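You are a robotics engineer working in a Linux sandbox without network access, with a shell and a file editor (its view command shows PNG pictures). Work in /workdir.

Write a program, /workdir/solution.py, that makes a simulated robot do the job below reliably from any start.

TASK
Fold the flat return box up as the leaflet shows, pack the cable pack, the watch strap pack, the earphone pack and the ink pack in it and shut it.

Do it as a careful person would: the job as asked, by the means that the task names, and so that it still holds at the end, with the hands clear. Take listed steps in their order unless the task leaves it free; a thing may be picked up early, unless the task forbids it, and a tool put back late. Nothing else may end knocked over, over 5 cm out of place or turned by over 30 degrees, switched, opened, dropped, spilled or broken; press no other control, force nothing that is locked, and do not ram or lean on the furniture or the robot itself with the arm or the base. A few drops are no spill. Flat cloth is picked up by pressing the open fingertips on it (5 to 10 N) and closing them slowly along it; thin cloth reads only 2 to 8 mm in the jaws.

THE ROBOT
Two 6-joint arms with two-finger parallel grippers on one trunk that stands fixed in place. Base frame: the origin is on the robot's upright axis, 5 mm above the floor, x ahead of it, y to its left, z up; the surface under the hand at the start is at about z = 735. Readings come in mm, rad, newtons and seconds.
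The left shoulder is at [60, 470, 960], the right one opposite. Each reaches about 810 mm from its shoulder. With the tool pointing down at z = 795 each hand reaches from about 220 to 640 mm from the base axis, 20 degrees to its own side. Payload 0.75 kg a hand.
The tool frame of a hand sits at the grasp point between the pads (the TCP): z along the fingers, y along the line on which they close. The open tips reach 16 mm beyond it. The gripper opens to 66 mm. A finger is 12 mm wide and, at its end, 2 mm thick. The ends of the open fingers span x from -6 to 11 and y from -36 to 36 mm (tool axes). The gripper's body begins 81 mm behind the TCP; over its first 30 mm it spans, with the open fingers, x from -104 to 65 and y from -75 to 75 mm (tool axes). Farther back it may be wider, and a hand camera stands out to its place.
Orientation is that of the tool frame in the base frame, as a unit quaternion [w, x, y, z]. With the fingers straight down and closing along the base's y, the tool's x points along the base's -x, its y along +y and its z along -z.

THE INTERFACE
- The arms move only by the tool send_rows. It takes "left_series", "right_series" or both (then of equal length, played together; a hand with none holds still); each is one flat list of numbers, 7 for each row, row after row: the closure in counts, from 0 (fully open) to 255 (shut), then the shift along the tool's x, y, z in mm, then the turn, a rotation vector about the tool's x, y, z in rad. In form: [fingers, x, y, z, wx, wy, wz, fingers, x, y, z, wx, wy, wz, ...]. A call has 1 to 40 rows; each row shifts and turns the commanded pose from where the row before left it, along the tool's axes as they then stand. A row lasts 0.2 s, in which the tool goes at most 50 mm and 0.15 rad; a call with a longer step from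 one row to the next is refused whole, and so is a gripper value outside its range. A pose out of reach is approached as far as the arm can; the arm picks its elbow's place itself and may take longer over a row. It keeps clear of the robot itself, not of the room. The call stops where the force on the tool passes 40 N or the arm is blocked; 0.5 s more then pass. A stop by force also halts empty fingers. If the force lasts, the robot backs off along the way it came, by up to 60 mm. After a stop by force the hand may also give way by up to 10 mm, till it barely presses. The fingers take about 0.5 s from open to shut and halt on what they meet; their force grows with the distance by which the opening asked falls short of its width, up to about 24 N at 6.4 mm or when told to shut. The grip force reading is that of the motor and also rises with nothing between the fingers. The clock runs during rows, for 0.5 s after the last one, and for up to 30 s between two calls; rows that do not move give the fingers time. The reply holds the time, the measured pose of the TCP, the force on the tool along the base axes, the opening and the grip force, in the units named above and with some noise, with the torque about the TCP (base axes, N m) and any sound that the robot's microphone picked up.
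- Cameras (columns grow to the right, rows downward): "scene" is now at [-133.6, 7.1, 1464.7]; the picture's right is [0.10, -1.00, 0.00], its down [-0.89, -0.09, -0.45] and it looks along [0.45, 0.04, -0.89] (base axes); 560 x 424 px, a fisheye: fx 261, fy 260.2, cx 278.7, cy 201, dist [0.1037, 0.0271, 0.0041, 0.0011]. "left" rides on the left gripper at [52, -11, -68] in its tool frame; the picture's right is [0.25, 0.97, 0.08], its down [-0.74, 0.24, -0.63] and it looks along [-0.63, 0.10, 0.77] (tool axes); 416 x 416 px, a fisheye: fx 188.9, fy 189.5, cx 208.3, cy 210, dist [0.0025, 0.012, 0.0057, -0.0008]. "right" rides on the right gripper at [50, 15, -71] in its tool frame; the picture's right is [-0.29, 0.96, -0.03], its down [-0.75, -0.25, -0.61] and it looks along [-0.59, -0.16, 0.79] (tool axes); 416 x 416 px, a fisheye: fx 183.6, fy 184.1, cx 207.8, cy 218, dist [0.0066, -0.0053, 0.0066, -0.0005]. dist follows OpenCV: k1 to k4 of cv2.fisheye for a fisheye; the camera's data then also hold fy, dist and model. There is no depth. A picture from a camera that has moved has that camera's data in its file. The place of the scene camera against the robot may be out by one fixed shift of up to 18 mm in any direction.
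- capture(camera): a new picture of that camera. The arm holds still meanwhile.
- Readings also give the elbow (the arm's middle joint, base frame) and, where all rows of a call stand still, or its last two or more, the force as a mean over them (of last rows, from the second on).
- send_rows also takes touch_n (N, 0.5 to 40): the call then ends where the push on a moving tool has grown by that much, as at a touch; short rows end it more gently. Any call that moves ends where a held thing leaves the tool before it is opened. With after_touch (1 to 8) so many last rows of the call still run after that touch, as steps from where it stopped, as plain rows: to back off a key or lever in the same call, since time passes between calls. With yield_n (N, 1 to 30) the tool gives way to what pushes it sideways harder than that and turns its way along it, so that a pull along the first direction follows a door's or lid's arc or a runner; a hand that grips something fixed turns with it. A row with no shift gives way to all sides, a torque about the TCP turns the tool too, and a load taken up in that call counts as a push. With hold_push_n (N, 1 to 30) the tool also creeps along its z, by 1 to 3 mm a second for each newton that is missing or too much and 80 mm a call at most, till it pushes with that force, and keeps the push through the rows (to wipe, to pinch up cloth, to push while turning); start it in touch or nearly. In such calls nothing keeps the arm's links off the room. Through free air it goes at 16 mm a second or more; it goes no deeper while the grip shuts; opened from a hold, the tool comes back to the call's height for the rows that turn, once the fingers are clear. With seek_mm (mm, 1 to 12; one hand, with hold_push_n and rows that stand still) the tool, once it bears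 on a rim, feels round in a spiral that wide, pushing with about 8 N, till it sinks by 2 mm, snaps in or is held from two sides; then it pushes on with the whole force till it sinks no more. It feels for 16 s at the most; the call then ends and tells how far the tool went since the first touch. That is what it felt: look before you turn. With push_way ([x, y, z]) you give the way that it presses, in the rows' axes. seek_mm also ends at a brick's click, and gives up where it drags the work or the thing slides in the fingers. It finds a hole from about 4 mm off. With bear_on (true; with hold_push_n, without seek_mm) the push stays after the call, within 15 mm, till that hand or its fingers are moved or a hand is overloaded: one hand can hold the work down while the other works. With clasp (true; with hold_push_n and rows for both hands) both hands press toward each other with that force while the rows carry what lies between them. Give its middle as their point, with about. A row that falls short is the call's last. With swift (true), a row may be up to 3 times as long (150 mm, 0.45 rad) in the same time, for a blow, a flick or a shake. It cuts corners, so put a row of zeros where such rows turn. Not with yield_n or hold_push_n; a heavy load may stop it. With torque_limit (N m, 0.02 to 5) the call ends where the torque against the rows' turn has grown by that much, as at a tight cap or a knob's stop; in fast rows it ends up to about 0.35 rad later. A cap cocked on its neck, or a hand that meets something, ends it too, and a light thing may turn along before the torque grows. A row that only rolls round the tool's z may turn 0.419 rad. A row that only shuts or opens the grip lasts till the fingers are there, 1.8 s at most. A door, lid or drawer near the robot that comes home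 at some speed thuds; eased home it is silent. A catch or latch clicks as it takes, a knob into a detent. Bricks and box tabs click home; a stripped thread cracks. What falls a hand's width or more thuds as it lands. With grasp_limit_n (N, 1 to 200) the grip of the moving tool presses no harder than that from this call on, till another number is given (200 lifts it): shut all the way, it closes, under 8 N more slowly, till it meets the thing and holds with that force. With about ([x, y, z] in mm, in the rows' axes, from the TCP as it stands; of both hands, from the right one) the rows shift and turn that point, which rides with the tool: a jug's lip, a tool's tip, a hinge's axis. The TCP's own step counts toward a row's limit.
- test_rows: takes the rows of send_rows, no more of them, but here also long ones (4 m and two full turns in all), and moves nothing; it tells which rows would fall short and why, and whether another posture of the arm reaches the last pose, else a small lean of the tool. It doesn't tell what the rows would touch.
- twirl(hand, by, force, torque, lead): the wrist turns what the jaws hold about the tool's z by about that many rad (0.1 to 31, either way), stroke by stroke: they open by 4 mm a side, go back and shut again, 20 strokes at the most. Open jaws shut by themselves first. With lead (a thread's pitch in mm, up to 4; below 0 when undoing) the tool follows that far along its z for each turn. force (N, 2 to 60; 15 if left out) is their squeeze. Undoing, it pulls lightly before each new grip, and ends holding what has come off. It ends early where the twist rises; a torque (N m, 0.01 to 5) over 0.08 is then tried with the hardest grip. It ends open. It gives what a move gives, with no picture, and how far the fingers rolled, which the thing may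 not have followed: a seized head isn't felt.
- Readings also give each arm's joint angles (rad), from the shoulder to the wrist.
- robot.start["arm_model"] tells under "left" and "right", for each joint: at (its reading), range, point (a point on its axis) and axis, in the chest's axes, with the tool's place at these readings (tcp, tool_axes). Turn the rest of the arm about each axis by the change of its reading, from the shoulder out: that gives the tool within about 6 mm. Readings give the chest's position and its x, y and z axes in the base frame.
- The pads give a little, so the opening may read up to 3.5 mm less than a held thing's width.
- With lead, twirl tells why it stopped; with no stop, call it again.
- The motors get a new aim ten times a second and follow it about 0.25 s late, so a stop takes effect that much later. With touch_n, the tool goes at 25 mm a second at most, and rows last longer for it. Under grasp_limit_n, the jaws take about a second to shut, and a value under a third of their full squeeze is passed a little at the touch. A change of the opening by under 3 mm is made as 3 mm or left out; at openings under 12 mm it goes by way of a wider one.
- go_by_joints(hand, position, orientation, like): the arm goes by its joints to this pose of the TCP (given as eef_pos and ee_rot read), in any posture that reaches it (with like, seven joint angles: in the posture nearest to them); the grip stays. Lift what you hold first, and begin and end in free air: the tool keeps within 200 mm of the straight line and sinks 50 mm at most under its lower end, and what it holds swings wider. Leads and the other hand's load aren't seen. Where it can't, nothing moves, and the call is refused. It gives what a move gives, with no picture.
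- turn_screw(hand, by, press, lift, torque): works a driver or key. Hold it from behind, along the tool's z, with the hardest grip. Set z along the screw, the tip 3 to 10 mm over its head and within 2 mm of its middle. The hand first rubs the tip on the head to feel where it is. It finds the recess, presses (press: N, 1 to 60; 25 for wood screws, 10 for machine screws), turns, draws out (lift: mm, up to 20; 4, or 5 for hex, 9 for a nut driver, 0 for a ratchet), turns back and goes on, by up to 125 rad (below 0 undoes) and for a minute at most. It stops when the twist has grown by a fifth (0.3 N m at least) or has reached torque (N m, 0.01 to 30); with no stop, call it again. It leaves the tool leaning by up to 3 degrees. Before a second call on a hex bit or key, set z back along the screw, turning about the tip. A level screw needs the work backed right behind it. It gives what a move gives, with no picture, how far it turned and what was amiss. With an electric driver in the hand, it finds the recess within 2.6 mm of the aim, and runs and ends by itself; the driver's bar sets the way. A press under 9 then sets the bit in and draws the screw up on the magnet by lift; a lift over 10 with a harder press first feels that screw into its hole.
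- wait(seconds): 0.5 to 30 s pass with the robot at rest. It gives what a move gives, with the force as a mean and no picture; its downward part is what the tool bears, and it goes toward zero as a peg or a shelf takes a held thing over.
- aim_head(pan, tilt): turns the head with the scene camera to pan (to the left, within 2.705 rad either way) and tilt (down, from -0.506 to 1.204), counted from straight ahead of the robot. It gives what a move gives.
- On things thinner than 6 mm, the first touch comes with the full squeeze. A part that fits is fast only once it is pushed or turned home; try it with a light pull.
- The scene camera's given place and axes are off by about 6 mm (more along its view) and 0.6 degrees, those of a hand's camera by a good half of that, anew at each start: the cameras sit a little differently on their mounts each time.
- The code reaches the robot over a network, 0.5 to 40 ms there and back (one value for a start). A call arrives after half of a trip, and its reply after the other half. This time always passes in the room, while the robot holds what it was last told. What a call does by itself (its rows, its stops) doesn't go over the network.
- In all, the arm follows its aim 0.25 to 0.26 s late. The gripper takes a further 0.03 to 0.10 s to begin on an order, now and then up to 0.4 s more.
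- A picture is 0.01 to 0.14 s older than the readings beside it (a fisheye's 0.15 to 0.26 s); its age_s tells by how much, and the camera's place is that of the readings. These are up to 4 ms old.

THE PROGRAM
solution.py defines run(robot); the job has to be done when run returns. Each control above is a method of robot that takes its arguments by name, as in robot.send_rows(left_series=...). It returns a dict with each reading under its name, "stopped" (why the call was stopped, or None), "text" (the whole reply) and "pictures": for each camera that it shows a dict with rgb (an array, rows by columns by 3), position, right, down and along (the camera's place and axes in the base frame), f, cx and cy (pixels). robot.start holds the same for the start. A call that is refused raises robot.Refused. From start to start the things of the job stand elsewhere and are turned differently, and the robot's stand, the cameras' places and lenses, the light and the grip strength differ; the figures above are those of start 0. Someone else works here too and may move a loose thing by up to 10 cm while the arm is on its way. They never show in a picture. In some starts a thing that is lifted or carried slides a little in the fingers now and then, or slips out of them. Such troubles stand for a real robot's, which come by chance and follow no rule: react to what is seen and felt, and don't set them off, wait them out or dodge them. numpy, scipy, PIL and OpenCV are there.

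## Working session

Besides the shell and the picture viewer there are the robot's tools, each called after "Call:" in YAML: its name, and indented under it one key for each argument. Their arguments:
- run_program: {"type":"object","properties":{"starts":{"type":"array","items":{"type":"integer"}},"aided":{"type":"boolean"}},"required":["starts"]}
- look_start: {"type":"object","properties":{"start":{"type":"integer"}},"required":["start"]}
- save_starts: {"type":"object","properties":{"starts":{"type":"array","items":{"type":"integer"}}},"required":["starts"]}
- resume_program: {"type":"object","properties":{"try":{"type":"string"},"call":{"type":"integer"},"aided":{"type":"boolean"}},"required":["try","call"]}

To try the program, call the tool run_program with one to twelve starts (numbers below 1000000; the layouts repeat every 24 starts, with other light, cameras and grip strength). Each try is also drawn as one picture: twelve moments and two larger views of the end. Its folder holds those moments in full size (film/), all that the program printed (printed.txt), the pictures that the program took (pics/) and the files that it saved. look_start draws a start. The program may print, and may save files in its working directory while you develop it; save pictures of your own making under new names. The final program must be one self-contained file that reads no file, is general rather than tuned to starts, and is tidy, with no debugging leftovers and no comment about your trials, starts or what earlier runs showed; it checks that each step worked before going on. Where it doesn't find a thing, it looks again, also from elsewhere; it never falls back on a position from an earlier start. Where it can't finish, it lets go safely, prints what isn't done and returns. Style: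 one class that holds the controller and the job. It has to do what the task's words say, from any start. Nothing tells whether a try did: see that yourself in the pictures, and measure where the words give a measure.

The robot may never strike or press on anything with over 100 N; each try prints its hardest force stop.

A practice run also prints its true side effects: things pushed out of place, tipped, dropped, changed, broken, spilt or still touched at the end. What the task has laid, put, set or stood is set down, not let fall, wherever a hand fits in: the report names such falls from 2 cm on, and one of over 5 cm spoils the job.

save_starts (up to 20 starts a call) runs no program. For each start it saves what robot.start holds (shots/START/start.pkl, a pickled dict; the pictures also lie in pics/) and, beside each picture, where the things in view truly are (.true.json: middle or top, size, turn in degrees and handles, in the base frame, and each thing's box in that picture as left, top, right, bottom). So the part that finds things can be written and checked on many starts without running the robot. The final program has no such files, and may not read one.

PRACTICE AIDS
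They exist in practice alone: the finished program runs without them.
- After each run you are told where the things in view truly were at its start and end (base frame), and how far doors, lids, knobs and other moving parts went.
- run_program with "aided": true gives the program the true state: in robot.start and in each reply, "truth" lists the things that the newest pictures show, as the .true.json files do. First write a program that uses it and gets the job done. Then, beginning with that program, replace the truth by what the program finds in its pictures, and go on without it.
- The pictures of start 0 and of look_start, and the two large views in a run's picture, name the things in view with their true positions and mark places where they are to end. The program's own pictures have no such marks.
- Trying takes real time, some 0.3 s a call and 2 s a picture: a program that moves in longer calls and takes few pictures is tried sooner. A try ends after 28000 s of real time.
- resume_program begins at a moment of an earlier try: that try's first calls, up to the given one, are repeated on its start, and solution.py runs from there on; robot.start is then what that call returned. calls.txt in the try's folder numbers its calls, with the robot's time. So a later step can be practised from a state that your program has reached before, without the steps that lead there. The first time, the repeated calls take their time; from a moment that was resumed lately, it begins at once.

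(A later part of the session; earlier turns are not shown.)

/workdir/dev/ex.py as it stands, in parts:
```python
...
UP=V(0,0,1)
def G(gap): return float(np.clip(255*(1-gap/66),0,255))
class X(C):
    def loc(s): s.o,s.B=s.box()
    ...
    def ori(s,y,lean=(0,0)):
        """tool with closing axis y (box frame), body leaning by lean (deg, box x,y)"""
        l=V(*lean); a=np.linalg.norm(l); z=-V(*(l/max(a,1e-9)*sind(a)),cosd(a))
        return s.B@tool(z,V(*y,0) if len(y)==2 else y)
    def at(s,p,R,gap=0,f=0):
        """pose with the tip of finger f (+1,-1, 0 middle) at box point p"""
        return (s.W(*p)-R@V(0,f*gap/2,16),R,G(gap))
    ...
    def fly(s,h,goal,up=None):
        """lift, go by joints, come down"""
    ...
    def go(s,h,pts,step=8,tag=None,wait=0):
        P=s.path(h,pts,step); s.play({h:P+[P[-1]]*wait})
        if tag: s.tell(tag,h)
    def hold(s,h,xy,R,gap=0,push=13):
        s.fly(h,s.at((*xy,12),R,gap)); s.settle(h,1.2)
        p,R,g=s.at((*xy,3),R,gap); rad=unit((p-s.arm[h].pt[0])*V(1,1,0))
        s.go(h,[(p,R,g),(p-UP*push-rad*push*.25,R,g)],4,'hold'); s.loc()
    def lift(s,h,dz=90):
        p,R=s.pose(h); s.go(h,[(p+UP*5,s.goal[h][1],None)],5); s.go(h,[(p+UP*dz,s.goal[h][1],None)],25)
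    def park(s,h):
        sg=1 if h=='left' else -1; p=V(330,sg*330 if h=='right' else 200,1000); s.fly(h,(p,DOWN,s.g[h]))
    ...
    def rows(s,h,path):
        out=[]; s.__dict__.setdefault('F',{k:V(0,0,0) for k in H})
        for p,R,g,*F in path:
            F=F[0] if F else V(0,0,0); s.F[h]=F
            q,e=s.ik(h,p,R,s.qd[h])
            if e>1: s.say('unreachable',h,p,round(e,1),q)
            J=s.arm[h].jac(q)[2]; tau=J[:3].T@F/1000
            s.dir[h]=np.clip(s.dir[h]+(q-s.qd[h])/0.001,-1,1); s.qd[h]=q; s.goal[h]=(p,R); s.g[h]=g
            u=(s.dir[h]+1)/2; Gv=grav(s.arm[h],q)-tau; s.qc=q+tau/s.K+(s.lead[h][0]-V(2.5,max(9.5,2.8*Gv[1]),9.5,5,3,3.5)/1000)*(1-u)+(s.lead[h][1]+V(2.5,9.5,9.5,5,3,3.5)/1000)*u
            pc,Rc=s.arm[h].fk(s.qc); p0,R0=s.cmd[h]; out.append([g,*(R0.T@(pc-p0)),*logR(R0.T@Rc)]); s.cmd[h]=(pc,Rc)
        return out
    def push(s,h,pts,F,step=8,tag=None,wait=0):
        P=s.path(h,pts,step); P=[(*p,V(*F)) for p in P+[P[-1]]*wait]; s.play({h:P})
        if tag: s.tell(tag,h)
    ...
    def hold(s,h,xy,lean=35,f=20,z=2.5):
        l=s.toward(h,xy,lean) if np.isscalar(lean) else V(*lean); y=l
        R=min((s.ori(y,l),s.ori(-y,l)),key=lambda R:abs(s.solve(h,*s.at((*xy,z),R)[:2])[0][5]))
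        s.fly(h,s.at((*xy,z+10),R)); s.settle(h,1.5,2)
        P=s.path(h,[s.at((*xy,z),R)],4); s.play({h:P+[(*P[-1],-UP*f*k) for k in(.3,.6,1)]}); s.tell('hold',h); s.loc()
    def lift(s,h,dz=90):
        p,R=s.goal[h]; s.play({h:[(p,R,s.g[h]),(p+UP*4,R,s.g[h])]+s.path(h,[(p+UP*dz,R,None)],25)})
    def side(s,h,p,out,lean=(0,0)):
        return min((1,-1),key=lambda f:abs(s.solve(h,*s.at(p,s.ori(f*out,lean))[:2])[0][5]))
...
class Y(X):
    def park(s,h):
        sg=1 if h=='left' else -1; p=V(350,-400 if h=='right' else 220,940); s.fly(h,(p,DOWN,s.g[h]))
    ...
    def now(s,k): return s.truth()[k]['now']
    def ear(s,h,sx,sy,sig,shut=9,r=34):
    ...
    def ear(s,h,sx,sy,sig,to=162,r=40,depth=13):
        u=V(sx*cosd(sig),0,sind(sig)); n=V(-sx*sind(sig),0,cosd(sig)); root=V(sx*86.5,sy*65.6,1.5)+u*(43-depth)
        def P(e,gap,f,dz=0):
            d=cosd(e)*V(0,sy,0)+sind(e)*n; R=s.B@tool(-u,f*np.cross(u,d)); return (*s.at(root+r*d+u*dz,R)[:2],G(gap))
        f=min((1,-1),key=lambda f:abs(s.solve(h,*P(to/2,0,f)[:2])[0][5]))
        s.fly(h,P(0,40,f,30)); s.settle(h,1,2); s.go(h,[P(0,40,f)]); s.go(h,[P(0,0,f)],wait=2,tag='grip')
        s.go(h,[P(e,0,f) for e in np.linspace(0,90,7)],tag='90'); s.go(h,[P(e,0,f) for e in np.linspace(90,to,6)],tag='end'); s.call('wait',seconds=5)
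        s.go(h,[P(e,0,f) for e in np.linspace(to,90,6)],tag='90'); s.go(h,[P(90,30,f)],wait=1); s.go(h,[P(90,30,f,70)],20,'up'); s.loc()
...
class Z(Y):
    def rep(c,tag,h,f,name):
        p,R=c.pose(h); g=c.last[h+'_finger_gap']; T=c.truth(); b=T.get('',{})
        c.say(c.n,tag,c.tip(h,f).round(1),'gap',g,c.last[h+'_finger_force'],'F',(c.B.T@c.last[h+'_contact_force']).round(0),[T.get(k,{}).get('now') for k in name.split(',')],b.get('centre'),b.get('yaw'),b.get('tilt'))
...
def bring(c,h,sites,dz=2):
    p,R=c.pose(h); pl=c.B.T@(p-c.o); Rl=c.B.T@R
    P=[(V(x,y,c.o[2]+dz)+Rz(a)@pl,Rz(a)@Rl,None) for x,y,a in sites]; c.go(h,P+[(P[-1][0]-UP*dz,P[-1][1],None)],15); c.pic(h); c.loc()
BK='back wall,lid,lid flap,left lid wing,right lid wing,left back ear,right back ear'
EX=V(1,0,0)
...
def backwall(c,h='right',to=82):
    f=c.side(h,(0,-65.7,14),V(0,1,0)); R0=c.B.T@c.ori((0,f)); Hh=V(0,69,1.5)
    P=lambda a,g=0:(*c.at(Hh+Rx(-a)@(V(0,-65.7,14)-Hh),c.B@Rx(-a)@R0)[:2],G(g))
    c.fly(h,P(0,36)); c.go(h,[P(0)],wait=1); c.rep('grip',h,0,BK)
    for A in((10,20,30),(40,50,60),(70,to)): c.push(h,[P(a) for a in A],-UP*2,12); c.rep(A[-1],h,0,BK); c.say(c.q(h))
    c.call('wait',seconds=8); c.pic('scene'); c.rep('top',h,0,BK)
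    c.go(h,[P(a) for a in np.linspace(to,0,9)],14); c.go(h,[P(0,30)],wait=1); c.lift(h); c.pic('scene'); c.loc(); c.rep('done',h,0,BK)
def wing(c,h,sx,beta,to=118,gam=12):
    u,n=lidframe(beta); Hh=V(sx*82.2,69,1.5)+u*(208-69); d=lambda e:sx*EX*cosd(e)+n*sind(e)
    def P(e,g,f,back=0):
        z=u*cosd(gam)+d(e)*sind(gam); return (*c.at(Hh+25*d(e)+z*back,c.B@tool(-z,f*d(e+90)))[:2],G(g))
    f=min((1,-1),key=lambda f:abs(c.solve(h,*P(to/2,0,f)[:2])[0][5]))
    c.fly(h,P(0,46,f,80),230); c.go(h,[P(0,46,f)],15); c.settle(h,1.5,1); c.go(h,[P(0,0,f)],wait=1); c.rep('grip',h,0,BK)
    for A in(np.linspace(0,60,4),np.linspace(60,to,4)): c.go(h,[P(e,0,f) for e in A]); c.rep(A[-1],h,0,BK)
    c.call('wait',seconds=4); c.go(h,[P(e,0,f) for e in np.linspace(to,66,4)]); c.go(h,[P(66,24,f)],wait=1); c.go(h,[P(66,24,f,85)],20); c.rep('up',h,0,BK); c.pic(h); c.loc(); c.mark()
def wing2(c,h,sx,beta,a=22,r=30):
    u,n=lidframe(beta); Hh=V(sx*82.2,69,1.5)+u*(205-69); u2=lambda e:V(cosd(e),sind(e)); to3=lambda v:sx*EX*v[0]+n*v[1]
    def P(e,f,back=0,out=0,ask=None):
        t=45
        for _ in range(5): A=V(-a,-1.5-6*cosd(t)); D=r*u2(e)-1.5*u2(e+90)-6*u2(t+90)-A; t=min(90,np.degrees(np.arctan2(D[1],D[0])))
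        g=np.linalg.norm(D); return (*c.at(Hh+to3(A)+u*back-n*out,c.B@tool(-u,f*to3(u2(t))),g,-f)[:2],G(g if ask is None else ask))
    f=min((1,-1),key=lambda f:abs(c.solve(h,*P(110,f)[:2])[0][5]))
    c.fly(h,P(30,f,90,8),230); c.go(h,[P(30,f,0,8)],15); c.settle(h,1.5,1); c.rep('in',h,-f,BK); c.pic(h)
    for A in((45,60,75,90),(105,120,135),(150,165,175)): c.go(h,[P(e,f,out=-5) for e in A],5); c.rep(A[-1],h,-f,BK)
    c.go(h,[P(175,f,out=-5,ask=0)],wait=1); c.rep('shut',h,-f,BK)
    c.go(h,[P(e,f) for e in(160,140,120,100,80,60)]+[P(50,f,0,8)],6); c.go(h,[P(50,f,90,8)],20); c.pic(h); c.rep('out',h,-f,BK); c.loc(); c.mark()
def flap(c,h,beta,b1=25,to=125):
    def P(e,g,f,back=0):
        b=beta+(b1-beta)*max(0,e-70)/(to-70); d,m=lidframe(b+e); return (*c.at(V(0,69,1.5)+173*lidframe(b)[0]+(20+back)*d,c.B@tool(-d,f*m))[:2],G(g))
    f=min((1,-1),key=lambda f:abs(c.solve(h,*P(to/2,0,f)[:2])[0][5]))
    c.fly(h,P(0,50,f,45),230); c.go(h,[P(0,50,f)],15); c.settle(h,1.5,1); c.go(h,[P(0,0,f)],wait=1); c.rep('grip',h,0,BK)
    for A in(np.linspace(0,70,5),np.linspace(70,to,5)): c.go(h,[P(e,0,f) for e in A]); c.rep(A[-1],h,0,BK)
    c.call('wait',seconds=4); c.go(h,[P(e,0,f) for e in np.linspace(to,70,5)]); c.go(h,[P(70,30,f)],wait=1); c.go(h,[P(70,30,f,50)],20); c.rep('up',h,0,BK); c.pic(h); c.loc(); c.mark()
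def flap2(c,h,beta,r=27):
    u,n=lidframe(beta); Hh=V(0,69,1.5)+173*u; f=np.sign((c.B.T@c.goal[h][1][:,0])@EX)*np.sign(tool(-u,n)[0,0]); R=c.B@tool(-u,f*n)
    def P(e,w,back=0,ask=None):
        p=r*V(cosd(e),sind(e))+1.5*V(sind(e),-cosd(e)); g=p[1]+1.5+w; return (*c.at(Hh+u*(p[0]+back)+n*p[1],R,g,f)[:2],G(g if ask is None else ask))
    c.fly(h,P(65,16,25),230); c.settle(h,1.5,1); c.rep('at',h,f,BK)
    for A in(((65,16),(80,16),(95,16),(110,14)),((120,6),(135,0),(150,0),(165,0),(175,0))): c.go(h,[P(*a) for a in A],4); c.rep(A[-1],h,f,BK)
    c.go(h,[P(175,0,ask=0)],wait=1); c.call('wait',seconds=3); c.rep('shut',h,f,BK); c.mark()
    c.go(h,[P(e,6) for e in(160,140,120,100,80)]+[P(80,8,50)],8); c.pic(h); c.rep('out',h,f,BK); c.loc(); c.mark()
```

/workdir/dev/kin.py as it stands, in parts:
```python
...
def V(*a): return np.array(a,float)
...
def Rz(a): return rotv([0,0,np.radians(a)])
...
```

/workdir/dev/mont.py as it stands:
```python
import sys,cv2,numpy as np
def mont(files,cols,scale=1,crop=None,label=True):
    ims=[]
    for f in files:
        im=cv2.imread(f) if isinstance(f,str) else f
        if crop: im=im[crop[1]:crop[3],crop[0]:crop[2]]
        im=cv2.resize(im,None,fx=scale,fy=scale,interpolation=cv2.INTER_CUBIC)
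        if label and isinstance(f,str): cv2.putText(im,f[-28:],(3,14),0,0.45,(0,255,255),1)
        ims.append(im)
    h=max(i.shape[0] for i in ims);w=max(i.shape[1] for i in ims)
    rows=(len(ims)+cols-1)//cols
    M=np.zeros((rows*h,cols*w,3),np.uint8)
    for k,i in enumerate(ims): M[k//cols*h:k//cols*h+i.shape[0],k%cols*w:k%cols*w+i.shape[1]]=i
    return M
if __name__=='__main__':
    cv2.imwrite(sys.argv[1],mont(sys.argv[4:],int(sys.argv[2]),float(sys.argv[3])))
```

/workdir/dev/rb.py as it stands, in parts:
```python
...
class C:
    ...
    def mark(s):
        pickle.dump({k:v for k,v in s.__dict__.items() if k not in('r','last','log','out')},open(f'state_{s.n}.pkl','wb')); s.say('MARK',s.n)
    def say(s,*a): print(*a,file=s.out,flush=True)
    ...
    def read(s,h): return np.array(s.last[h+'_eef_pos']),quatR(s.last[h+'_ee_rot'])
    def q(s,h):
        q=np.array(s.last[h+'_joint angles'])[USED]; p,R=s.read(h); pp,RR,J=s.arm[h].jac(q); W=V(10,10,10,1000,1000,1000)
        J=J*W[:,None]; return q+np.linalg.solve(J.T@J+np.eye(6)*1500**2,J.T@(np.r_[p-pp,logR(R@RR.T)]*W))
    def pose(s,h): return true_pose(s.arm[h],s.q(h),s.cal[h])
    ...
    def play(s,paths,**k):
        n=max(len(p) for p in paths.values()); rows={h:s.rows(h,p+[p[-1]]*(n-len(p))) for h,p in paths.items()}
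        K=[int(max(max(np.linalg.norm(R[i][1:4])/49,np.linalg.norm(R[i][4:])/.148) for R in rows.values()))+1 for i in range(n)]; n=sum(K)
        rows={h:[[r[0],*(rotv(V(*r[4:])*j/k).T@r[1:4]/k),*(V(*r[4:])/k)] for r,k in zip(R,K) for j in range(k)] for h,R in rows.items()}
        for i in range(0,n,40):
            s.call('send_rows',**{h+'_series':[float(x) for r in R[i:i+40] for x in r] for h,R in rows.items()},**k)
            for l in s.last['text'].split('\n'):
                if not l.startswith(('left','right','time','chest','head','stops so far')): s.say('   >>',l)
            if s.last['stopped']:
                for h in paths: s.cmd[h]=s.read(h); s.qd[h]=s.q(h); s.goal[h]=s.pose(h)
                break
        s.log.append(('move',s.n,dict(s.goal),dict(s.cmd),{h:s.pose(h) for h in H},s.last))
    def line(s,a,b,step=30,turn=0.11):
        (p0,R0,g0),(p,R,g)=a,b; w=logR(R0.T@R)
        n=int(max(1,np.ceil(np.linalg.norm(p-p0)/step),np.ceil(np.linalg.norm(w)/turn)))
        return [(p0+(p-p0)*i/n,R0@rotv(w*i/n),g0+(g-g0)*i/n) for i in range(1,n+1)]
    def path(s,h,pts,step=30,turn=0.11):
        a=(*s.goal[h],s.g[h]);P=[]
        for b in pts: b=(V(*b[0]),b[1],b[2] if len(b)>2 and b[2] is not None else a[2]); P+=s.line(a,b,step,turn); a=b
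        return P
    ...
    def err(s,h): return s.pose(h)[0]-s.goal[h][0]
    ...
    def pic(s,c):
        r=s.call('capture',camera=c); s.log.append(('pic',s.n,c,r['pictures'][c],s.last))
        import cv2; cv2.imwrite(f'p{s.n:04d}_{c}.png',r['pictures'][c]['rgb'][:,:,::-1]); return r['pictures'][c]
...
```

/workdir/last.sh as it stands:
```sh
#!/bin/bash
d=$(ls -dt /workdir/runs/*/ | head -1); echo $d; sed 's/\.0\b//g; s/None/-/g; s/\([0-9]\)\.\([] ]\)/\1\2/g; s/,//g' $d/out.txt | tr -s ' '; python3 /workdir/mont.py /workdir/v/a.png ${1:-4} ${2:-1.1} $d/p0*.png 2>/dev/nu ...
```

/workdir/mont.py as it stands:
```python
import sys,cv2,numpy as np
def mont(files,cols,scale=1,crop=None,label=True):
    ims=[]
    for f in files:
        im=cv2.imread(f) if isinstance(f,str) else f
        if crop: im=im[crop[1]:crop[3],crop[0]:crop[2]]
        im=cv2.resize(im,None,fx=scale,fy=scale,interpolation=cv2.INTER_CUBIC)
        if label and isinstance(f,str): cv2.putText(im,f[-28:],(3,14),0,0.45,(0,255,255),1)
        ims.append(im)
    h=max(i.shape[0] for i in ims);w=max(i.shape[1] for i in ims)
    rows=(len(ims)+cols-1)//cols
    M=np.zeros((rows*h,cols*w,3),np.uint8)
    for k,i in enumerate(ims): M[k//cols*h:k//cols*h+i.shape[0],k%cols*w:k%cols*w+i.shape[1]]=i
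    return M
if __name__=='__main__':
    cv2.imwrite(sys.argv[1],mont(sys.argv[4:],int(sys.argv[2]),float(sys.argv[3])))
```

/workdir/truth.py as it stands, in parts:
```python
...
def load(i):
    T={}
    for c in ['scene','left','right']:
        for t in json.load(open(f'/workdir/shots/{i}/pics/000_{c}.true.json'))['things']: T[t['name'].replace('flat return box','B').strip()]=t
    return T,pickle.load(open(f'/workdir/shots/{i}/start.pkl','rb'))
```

```bash
cd /workdir && python3 - <<'EOF'
import re
s=open('dev/rb.py').read()
s=s.replace("        s.log.append(('move'","        for h in paths: assert np.linalg.norm(s.err(h))<30,(h,s.err(h),s.q(h),s.qd[h])\n        s.log.append(('move'")
open('dev/rb.py','w').write(s)
s=open('dev/ex.py').read()
s=s.replace("            if e>1: s.say('unreachable',h,p,round(e,1),q)\n            J=","            assert e<5,('unreachable',h,p,round(e,1),q)\n            if np.abs(q-s.qd[h]).max()>.3: s.say('fast',h,q,s.qd[h])\n            J=")
s=s.replace("BK='back wall,lid,lid flap,left lid wing,right lid wing,left back ear,right back ear'","BK='back wall,lid,lid flap,left lid wing,right lid wing,left back ear,right back ear,wall top'")
open('dev/ex.py','w').write(s)
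EOF
cat > solution.py <<'EOF'
import sys; sys.path.insert(0,'/workdir/dev')
from ex import *
def run(robot):
    c=Z(robot,state=('060_start4',217)); h='right'; L='left'; c.tell=lambda *a:0; c.pic(h); c.loc()
    R=c.goal[h][1]@Rz(180); c.fly(h,c.at((0,-65.7,25),R,35)); c.go(h,[(*c.goal[h],255)],wait=1)
    bring(c,h,[(335,-135,-155)]); c.push(h,[(*c.goal[h],None)],-UP*3); c.go(h,[(*c.goal[h],G(30))],wait=1); c.lift(h); c.park(h); c.pic('scene'); c.loc()
    c.hold(L,(0,-65.7),50,12,z=48)
    for sx in(1,-1): c.ear(h,sx,1,88,154,r=37); c.pic(h); c.rep('ear',h,0,BK)
    c.lift(L); c.park(L); c.pic('scene'); c.loc(); del c.tell; c.mark()
    backwall(c,to=86); c.park(h); c.pic('scene'); c.pic(h); b=c.now('back wall')
    c.hold(L,(0,-65.7),50,12,z=48); c.mark()
    for sx in(1,-1): wing(c,h,sx,b); wing2(c,h,sx,b)
EOF
```

```text
(no output)
```

Call:
resume_program:
  try: "060_start4"
  call: 217
  aided: true

```text
start 4: the program crashed; ended at 584 s after 83 calls; force stops 0; side effects: flat box roll is still touched; picture: runs/062_start4/film.png
truly, at the start (base frame, mm): flat return box middle [315.0, -120.0, 736.0], turned -89.0 degrees; cable pack middle [302.0, 94.0, 747.0], turned -144.0 degrees; flat return box inside top [317.0, -120.0, 737.0], turned -89.0 degrees; watch strap pack middle [304.0, 173.0, 747.0], turned -143.0 degrees; earphone pack middle [401.0, 96.0, 748.0], turned 105.0 degrees; ink pack middle [413.0, 186.0, 748.0], turned 105.0 degrees; flat return box back wall middle [407.0, -119.0, 736.0], turned to -0.0 degrees (shut 90.0, open 0.0); flat return box right side middle [317.0, -229.0, 736.0], turned to 0.0 degrees (shut 90.0, open 0.0); flat return box front wall middle [223.0, -121.0, 736.0], turned to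 -0.0 degrees (shut 90.0, open 0.0); flat return box left side middle [314.0, -11.0, 736.0], turned to 0.0 degrees (shut 90.0, open 0.0); flat return box wall top middle [198.0, -122.0, 736.0], turned to -0.0 degrees (shut 90.0, open 0.0); flat return box right back ear middle [408.0, -227.0, 736.0], turned to 0.0 degrees (shut 90.0, open 0.0); flat return box right front ear middle [223.0, -230.0, 736.0], turned to -0.0 degrees (shut 90.0, open 0.0); flat return box left back ear middle [405.0, -10.0, 736.0], turned to 0.0 degrees (shut 90.0, open 0.0); flat return box inner wall middle [172.0, -122.0, 736.0], turned to 0.0 degrees (shut 90.0, open 0.0); flat return box left front ear middle [219.0, -12.0, 736.0], turned to -0.0 degrees (shut 90.0, open 0.0)
truly, at the end (base frame, mm): flat return box middle [353.0, -148.0, 736.0], turned -149.0 degrees; cable pack middle [302.0, 94.0, 747.0], turned -144.0 degrees; flat return box inside top [354.0, -150.0, 737.0], turned -149.0 degrees; watch strap pack middle [304.0, 173.0, 747.0], turned -143.0 degrees; earphone pack middle [401.0, 96.0, 748.0], turned 105.0 degrees; flat return box wall top middle [319.0, -92.0, 782.0], turned to 77.5 degrees (shut 90.0, open 0.0); flat return box front wall middle [318.0, -89.0, 759.0], turned to 89.5 degrees (shut 90.0, open 0.0); flat return box inner wall middle [321.0, -95.0, 760.0], turned to 101.4 degrees (shut 90.0, open 0.0); flat return box left front ear middle [369.0, -61.0, 759.0], turned to 89.6 degrees (shut 90.0, open 0.0); flat return box right front ear middle [269.0, -122.0, 759.0], turned to 89.6 degrees (shut 90.0, open 0.0); flat return box lid flap middle [466.0, -334.0, 857.0], turned to -0.8 degrees (shut 90.0, open 0.0); flat return box left side middle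 [428.0, -103.0, 759.0], turned to 88.8 degrees (shut 90.0, open 0.0); flat return box right side middle [279.0, -193.0, 759.0], turned to 88.8 degrees (shut 90.0, open 0.0); flat return box right lid wing middle [358.0, -314.0, 820.0], turned to 90.9 degrees (shut 90.0, open 0.0); flat return box left back ear middle [440.0, -173.0, 759.0], turned to 88.9 degrees (shut 90.0, open 0.0); flat return box right back ear middle [335.0, -237.0, 759.0], turned to 89.0 degrees (shut 90.0, open 0.0)
truly, parts that move: flat return box back wall turns from 90 (shut) to 0 (open) degrees: -0 at the start, -0.8 to 80.7 on the way, 40.2 at the end; flat return box right side turns from 90 (shut) to 0 (open) degrees: 0 at the start, 0 to 89.4 on the way, 88.8 at the end; flat return box front wall turns from 90 (shut) to 0 (open) degrees: -0 at the start, -0 to 90.6 on the way, 89.5 at the end; flat return box left side turns from 90 (shut) to 0 (open) degrees: 0 at the start, 0 to 88.9 on the way, 88.8 at the end; flat return box wall top turns from 90 (shut) to 0 (open) degrees: -0 at the start, -0 to 83.9 on the way, 77.5 at the end; flat return box right back ear turns from 90 (shut) to 0 (open) degrees: 0 at the start, -6.3 to 154.2 on the way, 89 at the end; flat return box right front ear turns from 90 (shut) to 0 (open) degrees: -0 at the start, -0 to 90.2 on the way, 89.6 at the end; flat return box left back ear turns from 90 (shut) to 0 (open) degrees: 0 at the start, -4 to 153.7 on the way, 88.9 at the end
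Traceback (most recent call last):
  File "solution.py", line 12, in run
    for sx in(1,-1): wing(c,h,sx,b); wing2(c,h,sx,b)
                     ~~~~^^^^^^^^^^
  File "/workdir/dev/ex.py", line 296, in wing
    c.fly(h,P(0,46,f,80),230); c.go(h,[P(0,46,f)],15); c.settle(h,1.5,1); c.go(h,[P(0,0,f)],wait=1); c.rep('grip',h,0,BK)
    ~~~~~^^^^^^^^^^^^^^^^^^^^
  File "/workdir/dev/ex.py", line 32, in fly
    P+=s.line(P[-1],goal,15); s.play({h:P})
                              ~~~~~~^^^^^^^
  File "/workdir/dev/rb.py", line 40, in play
    n=max(len(p) for p in paths.values()); rows={h:s.rows(h,p+[p[-1]]*(n-len(p))) for h,p in paths.items()}
                                                   ~~~~~~^^^^^^^^^^^^^^^^^^^^^^^^
  File "/workdir/dev/ex.py", line 61, in rows
    assert e<5,('unreachable',h,p,round(e,1),q)
           ^^^
AssertionError: ('unreachable', 'right', array([ 548.92, -310.35,  953.17]), np.float64(5.4), array([ 0.09,  1.22,  0.04,  0.86,  2.22, -0.18]))
```

```bash
cd /workdir && ./last.sh 4 0.7
```

```text
/workdir/runs/062_start4/
fast left [ 1.15 0.58 1.68 -0.54 -0.01 -1.01] [ 1.15 0.55 1.68 -0.1 0.02 -1.45]
fast left [ 1.15 0.61 1.69 0.11 -0.04 -1.66] [ 1.15 0.58 1.68 -0.54 -0.01 -1.01]
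244 ear [ 53.9 63.6 102.7] gap 29.7 0 F [ 1 0 -2] [-0 0.1 - - 0.1 - 89.5 80.6] [344 -145 736] -154 0
256 ear [-51.1 66.2 103.7] gap 29.7 0 F [-0 1 -2] [-0.5 0.1 - 0.3 - 89.7 89.5 80.6] [344 -145 736] -154 0
fast left [ 1.15 0.57 1.68 -0.28 -0 -1.27] [ 1.15 0.62 1.69 0.07 -0.06 -1.62]
MARK 259
261 grip [ 2.2 -65.4 8.6] gap 8.1 32.8 F [-1 -2 2] [-0 0.1 - - - 89.7 89.5 80.9] [345 -145 736] -154 0
262 30 [ 2.2 -40.2 78.4] gap 8.1 33.2 F [-4 -1 -2] [15.5 11.5 - - - 89.5 89.5 80.9] [351 -158 777] -153 27
[ 0.7 0.47 1.83 0.67 0.87 -0.28]
263 60 [ 2.3 12.8 123.5] gap 8.4 33 F [ 3 -1 1] [50.2 6.6 - - - 89.1 89.2 80.9] [363 -183 799] -153 57
[ 0.38 0.52 1.88 1.12 1.26 -0.84]
264 86 [ -1.2 71.1 137.6] gap 8.4 32.7 F [4 0 3] [80.7 2.6 - - 0.2 88.9 89.1 80.9] [378 -207 807] -153 83
[ 0.17 0.77 1.76 1.27 1.7 -1.04]
266 top [ -1.2 71.1 137.6] gap 8.4 32.9 F [3 1 4] [80.7 2.7 - - 0.2 88.9 89.1 80.9] [378 -206 807] -153 83
270 done [ 1.1 -69.9 105 ] gap 30.2 0.2 F [-0 -0 -2] [36.3 -0.4 - - - 88.9 89.1 77.4] [346 -150 736] -154 0
fast left [ 1.15 0.62 1.66 0.24 -0.03 -1.79] [ 1.15 0.59 1.66 -0.18 0.01 -1.37]
278 hold err [ 0.6 -2.2 1.3] F [-0.2 -0.3 11.9] gap 0 box [346 -150 736] -154 0 bw=36 fw=90 iw=102 lbe=89 ls=89 rbe=89 rs=89 wt=77
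MARK 278
282 grip [106.1 181 84.3] gap 1.7 33.4 F [-0 0 1] [- -0.4 0.3 - 0.2 88.9 89 77.4] [346 -150 736] -154 0
283 60 [ 93.7 169.1 102.9] gap 1.7 32.8 F [-0 -1 -5] [- -3 0.3 - 58.6 88.9 89 77.4] [346 -151 737] -154 1
284 118 [ 70.4 169.7 100.6] gap 1.7 32.7 F [ 3 -1 0] [37.9 -2.1 -3.7 - 116.8 - 89 77.4] [346 -151 736] -154 0
288 up [ 99.4 224 165.8] gap 23.8 0 F [ 0 -1 -2] [38.3 - -1.4 - 65.6 88.9 89 77.4] [347 -151 736] -154 0
MARK 289
292 in [ 59.3 186.5 71.2] gap 52.9 0.2 F [-3 2 -2] [40.2 -0.3 -1 - 65.6 - 89 77.4] [347 -151 736] -154 0
294 90 [ 61.2 179.9 83 ] gap 42.3 0.9 F [ 5 -1 2] [- 0.2 -0.8 - 84.5 - - 77.4] [348 -150 736] -153 0
295 135 [ 61.3 181.2 83.3] gap 25.5 0.7 F [6 3 4] [- 1.6 -0.8 - 111.4 - - 77.5] [352 -148 736] -150 0
 >> stopped in row 5 (right hand): the held thing left the tool; the commanded pose is now the measured one
296 175 [ 60.7 180 84.9] gap 6.2 4.4 F [ 1 -2 -1] [- -3 -0.8 - 165 - - 77.5] [352 -148 736] -150 0
297 shut [ 60.4 181.5 83.1] gap 6.4 5.3 F [-2 6 1] [- -2.3 -0.8 - 165.4 - - 77.5] [352 -148 736] -150 0
300 out [ 59.6 256.4 119.7] gap 50.4 0 F [ 1 -0 -2] [- - -0.8 - 90.9 88.9 - 77.5] [353 -148 736] -149 0
MARK 300
fly unreachable right 59.06215948001204 [ 0.09 1.02 0.48 0.72 2.09 -0.42]
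```

```bash
cd /workdir && sed -i 's/P(0,46,f,80),230)/P(0,46,f,45),180)/; s/P(30,f,90,8),230)/P(30,f,85,8),190)/; s/P(0,50,f,45),230)/P(0,50,f,35),190)/; s/P(65,16,25),230)/P(65,16,25),190)/' dev/ex.py && cat > solution.py <<'EOF'
import sys; sys.path.insert(0,'/workdir/dev')
from ex import *
def run(robot):
    c=Z(robot,state=('062_start4',300)); h='right'; L='left'; c.tell=lambda *a:0
    c.lift(L); c.park(L); c.pic('scene'); c.loc()
    f=c.side(h,(0,-65.7,25),V(0,1,0)); c.fly(h,c.at((0,-65.7,25),c.ori((0,f)),35),190); c.go(h,[(*c.goal[h],255)],wait=1)
    bring(c,h,[(325,-130,-168)]); c.push(h,[(*c.goal[h],None)],-UP*3); c.go(h,[(*c.goal[h],G(30))],wait=1); c.lift(h,170); c.park(h); c.pic('scene'); c.loc(); b=39
    c.hold(L,(0,-65.7),45,16,z=48)
    wing(c,h,-1,b); wing2(c,h,-1,b); flap(c,h,b); flap2(c,h,b)
C.mark=lambda s:(pickle.dump({k:v for k,v in s.__dict__.items() if k not in('r','last','log','out','tell')},open(f'state_{s.n}.pkl','wb')),s.say('MARK',s.n))
EOF
sed -i "s/not in('r','last','log','out')/not in('r','last','log','out','tell')/" dev/rb.py
```

```text
(no output)
```

Call:
resume_program:
  try: "062_start4"
  call: 300
  aided: true

```text
start 4: the program crashed; ended at 586 s after 1 calls; force stops 0; side effects: none; picture: runs/063_start4/film.png
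truly, at the start (base frame, mm): flat return box middle [315.0, -120.0, 736.0], turned -89.0 degrees; cable pack middle [302.0, 94.0, 747.0], turned -144.0 degrees; flat return box inside top [317.0, -120.0, 737.0], turned -89.0 degrees; watch strap pack middle [304.0, 173.0, 747.0], turned -143.0 degrees; earphone pack middle [401.0, 96.0, 748.0], turned 105.0 degrees; ink pack middle [413.0, 186.0, 748.0], turned 105.0 degrees; flat return box back wall middle [407.0, -119.0, 736.0], turned to -0.0 degrees (shut 90.0, open 0.0); flat return box right side middle [317.0, -229.0, 736.0], turned to 0.0 degrees (shut 90.0, open 0.0); flat return box front wall middle [223.0, -121.0, 736.0], turned to -0.0 degrees (shut 90.0, open 0.0); flat return box left side middle [314.0, -11.0, 736.0], turned to 0.0 degrees (shut 90.0, open 0.0); flat return box wall top middle [198.0, -122.0, 736.0], turned to -0.0 degrees (shut 90.0, open 0.0); flat return box right back ear middle [408.0, -227.0, 736.0], turned to 0.0 degrees (shut 90.0, open 0.0); flat return box right front ear middle [223.0, -230.0, 736.0], turned to -0.0 degrees (shut 90.0, open 0.0); flat return box left back ear middle [405.0, -10.0, 736.0], turned to 0.0 degrees (shut 90.0, open 0.0); flat return box inner wall middle [172.0, -122.0, 736.0], turned to 0.0 degrees (shut 90.0, open 0.0); flat return box left front ear middle [219.0, -12.0, 736.0], turned to -0.0 degrees (shut 90.0, open 0.0)
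truly, at the end (base frame, mm): flat return box middle [353.0, -148.0, 736.0], turned -149.0 degrees; cable pack middle [302.0, 94.0, 747.0], turned -144.0 degrees; flat return box inside top [354.0, -150.0, 737.0], turned -149.0 degrees; watch strap pack middle [304.0, 173.0, 747.0], turned -143.0 degrees; earphone pack middle [401.0, 96.0, 748.0], turned 105.0 degrees; ink pack middle [413.0, 186.0, 748.0], turned 105.0 degrees; flat return box lid flap middle [466.0, -334.0, 857.0], turned to -0.8 degrees (shut 90.0, open 0.0); flat return box right lid wing middle [358.0, -314.0, 820.0], turned to 90.9 degrees (shut 90.0, open 0.0); flat return box wall top middle [319.0, -92.0, 782.0], turned to 77.5 degrees (shut 90.0, open 0.0); flat return box lid middle [433.0, -279.0, 805.0], turned to -0.3 degrees (shut 90.0, open 0.0); flat return box inner wall middle [321.0, -95.0, 760.0], turned to 101.4 degrees (shut 90.0, open 0.0); flat return box front wall middle [318.0, -89.0, 759.0], turned to 89.5 degrees (shut 90.0, open 0.0); flat return box right front ear middle [269.0, -122.0, 759.0], turned to 89.6 degrees (shut 90.0, open 0.0); flat return box left front ear middle [369.0, -61.0, 759.0], turned to 89.6 degrees (shut 90.0, open 0.0); flat return box right side middle [279.0, -193.0, 759.0], turned to 88.8 degrees (shut 90.0, open 0.0); flat return box left side middle [428.0, -103.0, 759.0], turned to 88.8 degrees (shut 90.0, open 0.0)
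truly, parts that move: flat return box back wall turns from 90 (shut) to 0 (open) degrees: -0 at the start, -0.5 to 80.7 on the way, 39.5 at the end; flat return box right side turns from 90 (shut) to 0 (open) degrees: 0 at the start, 0 to 89.4 on the way, 88.8 at the end; flat return box front wall turns from 90 (shut) to 0 (open) degrees: -0 at the start, -0 to 90.6 on the way, 89.5 at the end; flat return box left side turns from 90 (shut) to 0 (open) degrees: 0 at the start, 0 to 88.9 on the way, 88.8 at the end; flat return box wall top turns from 90 (shut) to 0 (open) degrees: -0 at the start, -0 to 82.2 on the way, 77.5 at the end; flat return box right back ear turns from 90 (shut) to 0 (open) degrees: 0 at the start, -6.3 to 154.2 on the way, 89 at the end; flat return box right front ear turns from 90 (shut) to 0 (open) degrees: -0 at the start, -0 to 89.6 on the way, 89.6 at the end; flat return box left back ear turns from 90 (shut) to 0 (open) degrees: 0 at the start, -4 to 153.7 on the way, 88.9 at the end
Traceback (most recent call last):
  File "solution.py", line 5, in run
    c.lift(L); c.park(L); c.pic('scene'); c.loc()
    ~~~~~~^^^
  File "/workdir/dev/ex.py", line 81, in lift
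    p,R=s.goal[h]; s.play({h:[(p,R,s.g[h]),(p+UP*4,R,s.g[h])]+s.path(h,[(p+UP*dz,R,None)],25)})
                   ~~~~~~^^^^^^^^^^^^^^^^^^^^^^^^^^^^^^^^^^^^^^^^^^^^^^^^^^^^^^^^^^^^^^^^^^^^^^
  File "/workdir/dev/rb.py", line 50, in play
    for h in paths: assert np.linalg.norm(s.err(h))<30,(h,s.err(h),s.q(h),s.qd[h])
                           ^^^^^^^^^^^^^^^^^^^^^^^^^^^
AssertionError: ('left', array([-0.91, -3.09, 51.5 ]), array([ 1.15,  0.45,  1.67,  0.07,  0.03, -1.63]), array([ 1.15,  0.54,  1.65, -0.05,  0.07, -1.49]))
```

```bash
cd /workdir && ./last.sh 4 0.7
```

```text
/workdir/runs/063_start4/
```

```bash
cd /workdir && python3 - <<'EOF'
s=open('dev/rb.py').read()
s=s.replace("""                for h in paths: s.cmd[h]=s.read(h); s.qd[h]=s.q(h); s.goal[h]=s.pose(h)
""","""                for h in paths: s.cmd[h]=s.read(h); s.qd[h]=s.q(h); s.goal[h]=s.pose(h)
                for h in H:
                    if h not in paths:
                        s.cmd[h]=s.read(h)
                        if np.any(s.F[h]): s.play({h:[(*s.goal[h],s.g[h],s.F[h]*k) for k in(.5,1)]})
""")
open('dev/rb.py','w').write(s)
s=open('solution.py').read()
s=s.replace("    c.lift(L);","    c.cmd[L]=c.read(L); c.lift(L);").split('C.mark=')[0]
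open('solution.py','w').write(s)
EOF
```

```text
(no output)
```

Call:
resume_program:
  try: "062_start4"
  call: 300
  aided: true

```text
start 4: the program crashed; ended at 585 s after 1 calls; force stops 0; side effects: flat box roll is still touched; picture: runs/064_start4/film.png
truly, at the start (base frame, mm): flat return box middle [315.0, -120.0, 736.0], turned -89.0 degrees; cable pack middle [302.0, 94.0, 747.0], turned -144.0 degrees; flat return box inside top [317.0, -120.0, 737.0], turned -89.0 degrees; watch strap pack middle [304.0, 173.0, 747.0], turned -143.0 degrees; earphone pack middle [401.0, 96.0, 748.0], turned 105.0 degrees; ink pack middle [413.0, 186.0, 748.0], turned 105.0 degrees; flat return box back wall middle [407.0, -119.0, 736.0], turned to -0.0 degrees (shut 90.0, open 0.0); flat return box right side middle [317.0, -229.0, 736.0], turned to 0.0 degrees (shut 90.0, open 0.0); flat return box front wall middle [223.0, -121.0, 736.0], turned to -0.0 degrees (shut 90.0, open 0.0); flat return box left side middle [314.0, -11.0, 736.0], turned to 0.0 degrees (shut 90.0, open 0.0); flat return box wall top middle [198.0, -122.0, 736.0], turned to -0.0 degrees (shut 90.0, open 0.0); flat return box right back ear middle [408.0, -227.0, 736.0], turned to 0.0 degrees (shut 90.0, open 0.0); flat return box right front ear middle [223.0, -230.0, 736.0], turned to -0.0 degrees (shut 90.0, open 0.0); flat return box left back ear middle [405.0, -10.0, 736.0], turned to 0.0 degrees (shut 90.0, open 0.0); flat return box inner wall middle [172.0, -122.0, 736.0], turned to 0.0 degrees (shut 90.0, open 0.0); flat return box left front ear middle [219.0, -12.0, 736.0], turned to -0.0 degrees (shut 90.0, open 0.0)
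truly, at the end (base frame, mm): flat return box middle [353.0, -148.0, 736.0], turned -149.0 degrees; cable pack middle [302.0, 94.0, 747.0], turned -144.0 degrees; flat return box inside top [354.0, -150.0, 737.0], turned -149.0 degrees; watch strap pack middle [304.0, 173.0, 747.0], turned -143.0 degrees; earphone pack middle [401.0, 96.0, 748.0], turned 105.0 degrees; flat return box wall top middle [320.0, -92.0, 782.0], turned to 77.5 degrees (shut 90.0, open 0.0); flat return box front wall middle [318.0, -89.0, 759.0], turned to 90.5 degrees (shut 90.0, open 0.0); flat return box inner wall middle [321.0, -95.0, 760.0], turned to 101.4 degrees (shut 90.0, open 0.0); flat return box left front ear middle [369.0, -62.0, 759.0], turned to 90.0 degrees (shut 90.0, open 0.0); flat return box right front ear middle [269.0, -122.0, 759.0], turned to 90.0 degrees (shut 90.0, open 0.0); flat return box lid flap middle [466.0, -334.0, 857.0], turned to -0.8 degrees (shut 90.0, open 0.0); flat return box left side middle [428.0, -103.0, 759.0], turned to 88.8 degrees (shut 90.0, open 0.0); flat return box right side middle [279.0, -193.0, 759.0], turned to 88.8 degrees (shut 90.0, open 0.0); flat return box right lid wing middle [358.0, -314.0, 820.0], turned to 90.9 degrees (shut 90.0, open 0.0); flat return box left back ear middle [440.0, -173.0, 759.0], turned to 88.9 degrees (shut 90.0, open 0.0); flat return box right back ear middle [335.0, -237.0, 759.0], turned to 89.0 degrees (shut 90.0, open 0.0)
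truly, parts that move: flat return box back wall turns from 90 (shut) to 0 (open) degrees: -0 at the start, -0 to -0 on the way, -0 at the end; flat return box right side turns from 90 (shut) to 0 (open) degrees: 0 at the start, 0 to 88.8 on the way, 88.8 at the end; flat return box front wall turns from 90 (shut) to 0 (open) degrees: -0 at the start, -0 to 90.5 on the way, 90.5 at the end; flat return box left side turns from 90 (shut) to 0 (open) degrees: 0 at the start, 0 to 88.8 on the way, 88.8 at the end; flat return box wall top turns from 90 (shut) to 0 (open) degrees: -0 at the start, -0 to 77.5 on the way, 77.5 at the end; flat return box right back ear turns from 90 (shut) to 0 (open) degrees: 0 at the start, 0 to 89 on the way, 89 at the end; flat return box right front ear turns from 90 (shut) to 0 (open) degrees: -0 at the start, -0 to 90 on the way, 90 at the end; flat return box left back ear turns from 90 (shut) to 0 (open) degrees: 0 at the start, 0 to 88.9 on the way, 88.9 at the end
Traceback (most recent call last):
  File "solution.py", line 5, in run
    c.cmd[L]=c.read(L); c.lift(L); c.park(L); c.pic('scene'); c.loc()
                        ~~~~~~^^^
  File "/workdir/dev/ex.py", line 81, in lift
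    p,R=s.goal[h]; s.play({h:[(p,R,s.g[h]),(p+UP*4,R,s.g[h])]+s.path(h,[(p+UP*dz,R,None)],25)})
                   ~~~~~~^^^^^^^^^^^^^^^^^^^^^^^^^^^^^^^^^^^^^^^^^^^^^^^^^^^^^^^^^^^^^^^^^^^^^^
  File "/workdir/dev/rb.py", line 54, in play
    for h in paths: assert np.linalg.norm(s.err(h))<30,(h,s.err(h),s.q(h),s.qd[h])
                           ^^^^^^^^^^^^^^^^^^^^^^^^^^^
AssertionError: ('left', array([  2.79,  -2.91, -88.88]), array([ 1.15,  0.75,  1.64,  0.03, -0.14, -1.58]), array([ 1.15,  0.54,  1.65, -0.05,  0.07, -1.49]))
```

```bash
cd /workdir && ./last.sh 4 0.7
```

```text
/workdir/runs/064_start4/
```

```bash
cd /workdir && python3 - <<'EOF'
import sys; sys.path.insert(0,'dev')
from ex import *
for n in (278,289,300):
    S=pickle.load(open(f'runs/062_start4/state_{n}.pkl','rb')); h='left'
    print(S['cmd'][h][0],S['goal'][h][0],S['arm'][h].fk(S['qd'][h])[0],S['lead'][h]*1000,S['qd'][h],S['F'][h])
EOF
cat runs/063_start4/calls.txt | cut -c1-1500; echo; cat runs/064_start4/calls.txt | tail -2| cut -c1-1500; sed -n '278p;296p' runs/062_start4/calls.txt | cut -c1-600
```

```text
[293.29 -45.81 705.89] [311.97 -79.87 792.78] [308.21 -82.21 795.74] [[  1.18  58.93   4.25  42.19  29.29 -41.33]
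 [ -0.85 103.37  10.43  42.3   28.95 -38.13]] [ 1.15  0.74  1.65  0.02 -0.14 -1.56] [ -0.  -0. -12.]
[293.29 -45.81 705.89] [311.97 -79.87 792.78] [308.21 -82.21 795.74] [[  1.18  58.93   4.25  42.19  29.29 -41.33]
 [ -0.85 103.37  10.43  42.3   28.95 -38.13]] [ 1.15  0.74  1.65  0.02 -0.14 -1.56] [ -0.  -0. -12.]
[293.29 -45.81 705.89] [311.97 -79.87 792.78] [308.21 -82.21 795.74] [[  1.18  58.93   4.25  42.19  29.29 -41.33]
 [ -0.85 103.37  10.43  42.3   28.95 -38.13]] [ 1.15  0.74  1.65  0.02 -0.14 -1.56] [ -0.  -0. -12.]
1 1.2 s aim_head
2 1.2 s capture
3 9.9 s send_rows
4 11.4 s send_rows
5 12.1 s send_rows
6 12.8 s send_rows
7 13.5 s send_rows
8 14.2 s send_rows
9 14.2 s capture
10 21.3 s send_rows
11 22.0 s send_rows
12 22.7 s send_rows
13 24.2 s send_rows
14 25.6 s send_rows
15 27.0 s send_rows
16 28.9 s send_rows
17 30.0 s send_rows
18 31.8 s send_rows
19 33.5 s send_rows
20 33.5 s capture
21 34.9 s send_rows
22 35.7 s send_rows
23 37.0 s send_rows
24 38.3 s send_rows
25 39.6 s send_rows
26 41.0 s send_rows
27 42.9 s send_rows
28 44.2 s send_rows
29 45.5 s send_rows
30 47.4 s send_rows
31 49.4 s send_rows
32 51.6 s send_rows
33 54.4 s send_rows
34 56.1 s send_rows
35 59.5 s send_rows
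36 60.8 s send_rows
37 67.1 s send_rows
38 68.2 s send_rows
39 69.9 s send_rows
40 69.9 s capture
41 75.0 s send_rows
42 75.7 s send_rows
43 77.2 s send_rows
44 78.5 s send_rows
45 79.9 s send_rows
46 81.7 s send_rows
47 82.9 s send_rows
48 84.6 s send_rows
49 86.3 s send_rows
50 86.3 s capture
51 86.3 s capture
52 87.6 s send_rows
53 88.9 s send_rows
54 90.8 s send_rows
55 92.1 s send_rows
56 94.0 s send_rows
57 95.9 s send_rows
58 97.2 s send_rows
59 98.0 s send_rows
60 99.3 s send_rows
61 101.2 s send_rows
62 103.1 s send_rows
63 105.0 s send_rows
64 107.8 s send_rows
65 109.5 s send_rows
66 109.5 s capture
67 115.3 s send_rows
68 115.3 s capture
69 115.3 s capture
70 122.8 s send_rows
71 123.7 s send_rows
72 124.4 s send_rows
73 125.7 s send_rows
74 127.5 s send_rows
75 129.2 s send_rows
76 130.8 s send_rows
77 133.5 s send_rows
78 135.3 s send_rows
79 135.3 s capture
80 139.1 s send_rows
81 140.0 s send_rows
82 140.7 s send_rows
83 142.2 s send_rows
84 143.6 s send_rows
85 144.9 s send_rows
86 146.2 s send_rows
87 154.7 s wait
88 157.1 s send_rows
89 158.8 s send_rows
90 161.4 s send_rows
91 162.7 s send_rows
92 164.2 s send_rows
93 165.4 s send_rows
94 167.1 s send_rows
95 167.1 s capture
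96 175.2 s send_rows
97 175.9 s send_rows
98 176.6 s send_rows
99 178.5 s send_rows
100 187.1 s send_rows
101 189.2 s send_rows
102 189.9 s send_rows
103 190.7 s send_rows
104 192.0 s send_rows
105 193.3 s send_rows
106 197.6 s send_rows
107 201.4 s send_rows
108 206.9 s wait
109 210.6 s send_rows
110 211.7 s send_rows
111 213.1 s send_rows
112 213.1 s capture
113 220.0 s send_rows
114 220.9 s send_rows
115 221.6 s send_rows
116 222.9 s send_rows
117 224.3 s send_rows
118 228.7 s send_rows
119 232.4 s send_rows
120 237.9 s wait
121 241.6 s send_rows
122 242.7 s send_rows
123 244.1 s send_rows
124 244.1 s capture
125 247.4 s send_rows
126 247.4 s capture
127 247.4 s capture
128 247.4 s capture
129 248.9 s send_rows
130 252.3 s send_rows
131 253.1 s send_rows
132 253.9 s send_rows
133 255.7 s send_rows
134 255.7 s capture
135 260.7 s send_rows
136 261.4 s send_rows
137 262.1 s send_rows
138 263.7 s send_rows
139 265.0 s send_rows
140 266.4 s send_rows
141 268.1 s send_rows
142 269.4 s send_rows
143 271.0 s send_rows
144 272.7 s send_rows
145 272.8 s capture
146 274.3 s send_rows
147 275.0 s send_rows
148 276.3 s send_rows
149 277.6 s send_rows
150 279.0 s send_rows
151 280.8 s send_rows
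152 282.7 s send_rows
153 282.7 s capture
154 283.9 s send_rows
155 291.1 s send_rows
156 291.9 s send_rows
157 292.9 s send_rows
158 294.6 s send_rows
159 294.6 s capture
160 298.9 s send_rows
161 300.5 s send_rows
162 302.0 s send_rows
163 304.0 s send_rows
164 309.5 s wait
165 309.5 s capture
166 311.1 s send_rows
167 314.8 s send_rows
168 316.1 s send_rows
169 316.1 s capture
170 316.2 s capture
171 316.2 s capture
172 318.4 s send_rows
173 319.1 s send_rows
174 320.6 s send_rows
175 323.4 s send_rows
176 326.2 s send_rows
177 327.9 s send_rows
178 329.3 s send_rows
179 329.3 s capture
180 329.3 s capture
181 331.1 s send_rows
182 332.4 s send_rows
183 333.8 s send_rows
184 334.7 s send_rows
185 335.6 s send_rows
186 336.6 s send_rows
187 336.6 s capture
188 336.6 s capture
189 337.8 s send_rows
190 339.1 s send_rows
191 340.1 s send_rows
192 340.1 s capture
193 341.9 s send_rows
194 350.5 s send_rows
195 354.9 s send_rows
196 354.9 s capture
197 359.9 s send_rows
198 361.6 s send_rows
199 362.3 s send_rows
200 363.0 s send_rows
201 363.0 s capture
202 363.8 s send_rows
203 365.1 s send_rows
204 366.0 s send_rows
205 367.5 s send_rows
206 369.0 s send_rows
207 370.5 s send_rows
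208 371.5 s send_rows
209 372.4 s send_rows
210 378.9 s wait
211 380.0 s send_rows
212 381.5 s send_rows
213 381.5 s capture
214 385.7 s send_rows
215 386.9 s send_rows
216 388.6 s send_rows
217 388.6 s capture
218 388.6 s capture
219 397.2 s send_rows
220 400.3 s send_rows
221 401.5 s send_rows
222 404.2 s send_rows
223 404.2 s capture
224 404.9 s send_rows
225 405.9 s send_rows
226 407.6 s send_rows
227 411.3 s send_rows
228 411.4 s capture
229 420.3 s send_rows
230 421.9 s send_rows
231 422.6 s send_rows
232 424.4 s send_rows
233 431.9 s send_rows
234 432.6 s send_rows
235 433.3 s send_rows
236 434.8 s send_rows
237 436.1 s send_rows
238 440.5 s send_rows
239 444.3 s send_rows
240 449.8 s wait
241 453.5 s send_rows
242 454.6 s send_rows
243 455.9 s send_rows
244 455.9 s capture
245 462.8 s send_rows
246 463.6 s send_rows
247 464.4 s send_rows
248 465.7 s send_rows
249 467.0 s send_rows
250 471.3 s send_rows
251 475.1 s send_rows
252 480.6 s wait
253 484.3 s send_rows
254 485.4 s send_rows
255 486.8 s send_rows
256 486.8 s capture
257 488.5 s send_rows
258 496.7 s send_rows
259 496.7 s capture
260 499.9 s send_rows
261 501.0 s send_rows
262 502.9 s send_rows
263 504.6 s send_rows
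264 506.4 s send_rows
265 514.9 s wait
266 514.9 s capture
267 519.0 s send_rows
268 520.1 s send_rows
269 521.8 s send_rows
270 521.8 s capture
271 525.8 s send_rows
272 525.8 s capture
273 525.8 s capture
274 534.4 s send_rows
275 535.9 s send_rows
276 536.7 s send_rows
277 537.4 s send_rows
278 539.3 s send_rows
279 545.2 s send_rows
280 546.9 s send_rows
281 547.6 s send_rows
282 548.7 s send_rows
283 552.1 s send_rows
284 555.2 s send_rows
285 559.7 s wait
286 562.3 s send_rows
287 563.4 s send_rows
288 564.9 s send_rows
289 564.9 s capture
290 569.7 s send_rows
291 571.4 s send_rows
292 572.1 s send_rows
293 572.1 s capture
294 574.7 s send_rows
295 576.4 s send_rows
296 578.5 s send_rows
297 579.4 s send_rows
298 582.7 s send_rows
299 584.2 s send_rows
300 584.3 s capture
301 586.1 s send_rows

300 584.3 s capture
301 585.0 s send_rows
278 539.3 s send_rows
296 578.5 s send_rows
```

```bash
cd /workdir && sed -i "s/c.cmd\[L\]=c.read(L);/c.cmd[L]=c.read(L); c.lead[L]*=0;/" solution.py
```

```text
(no output)
```

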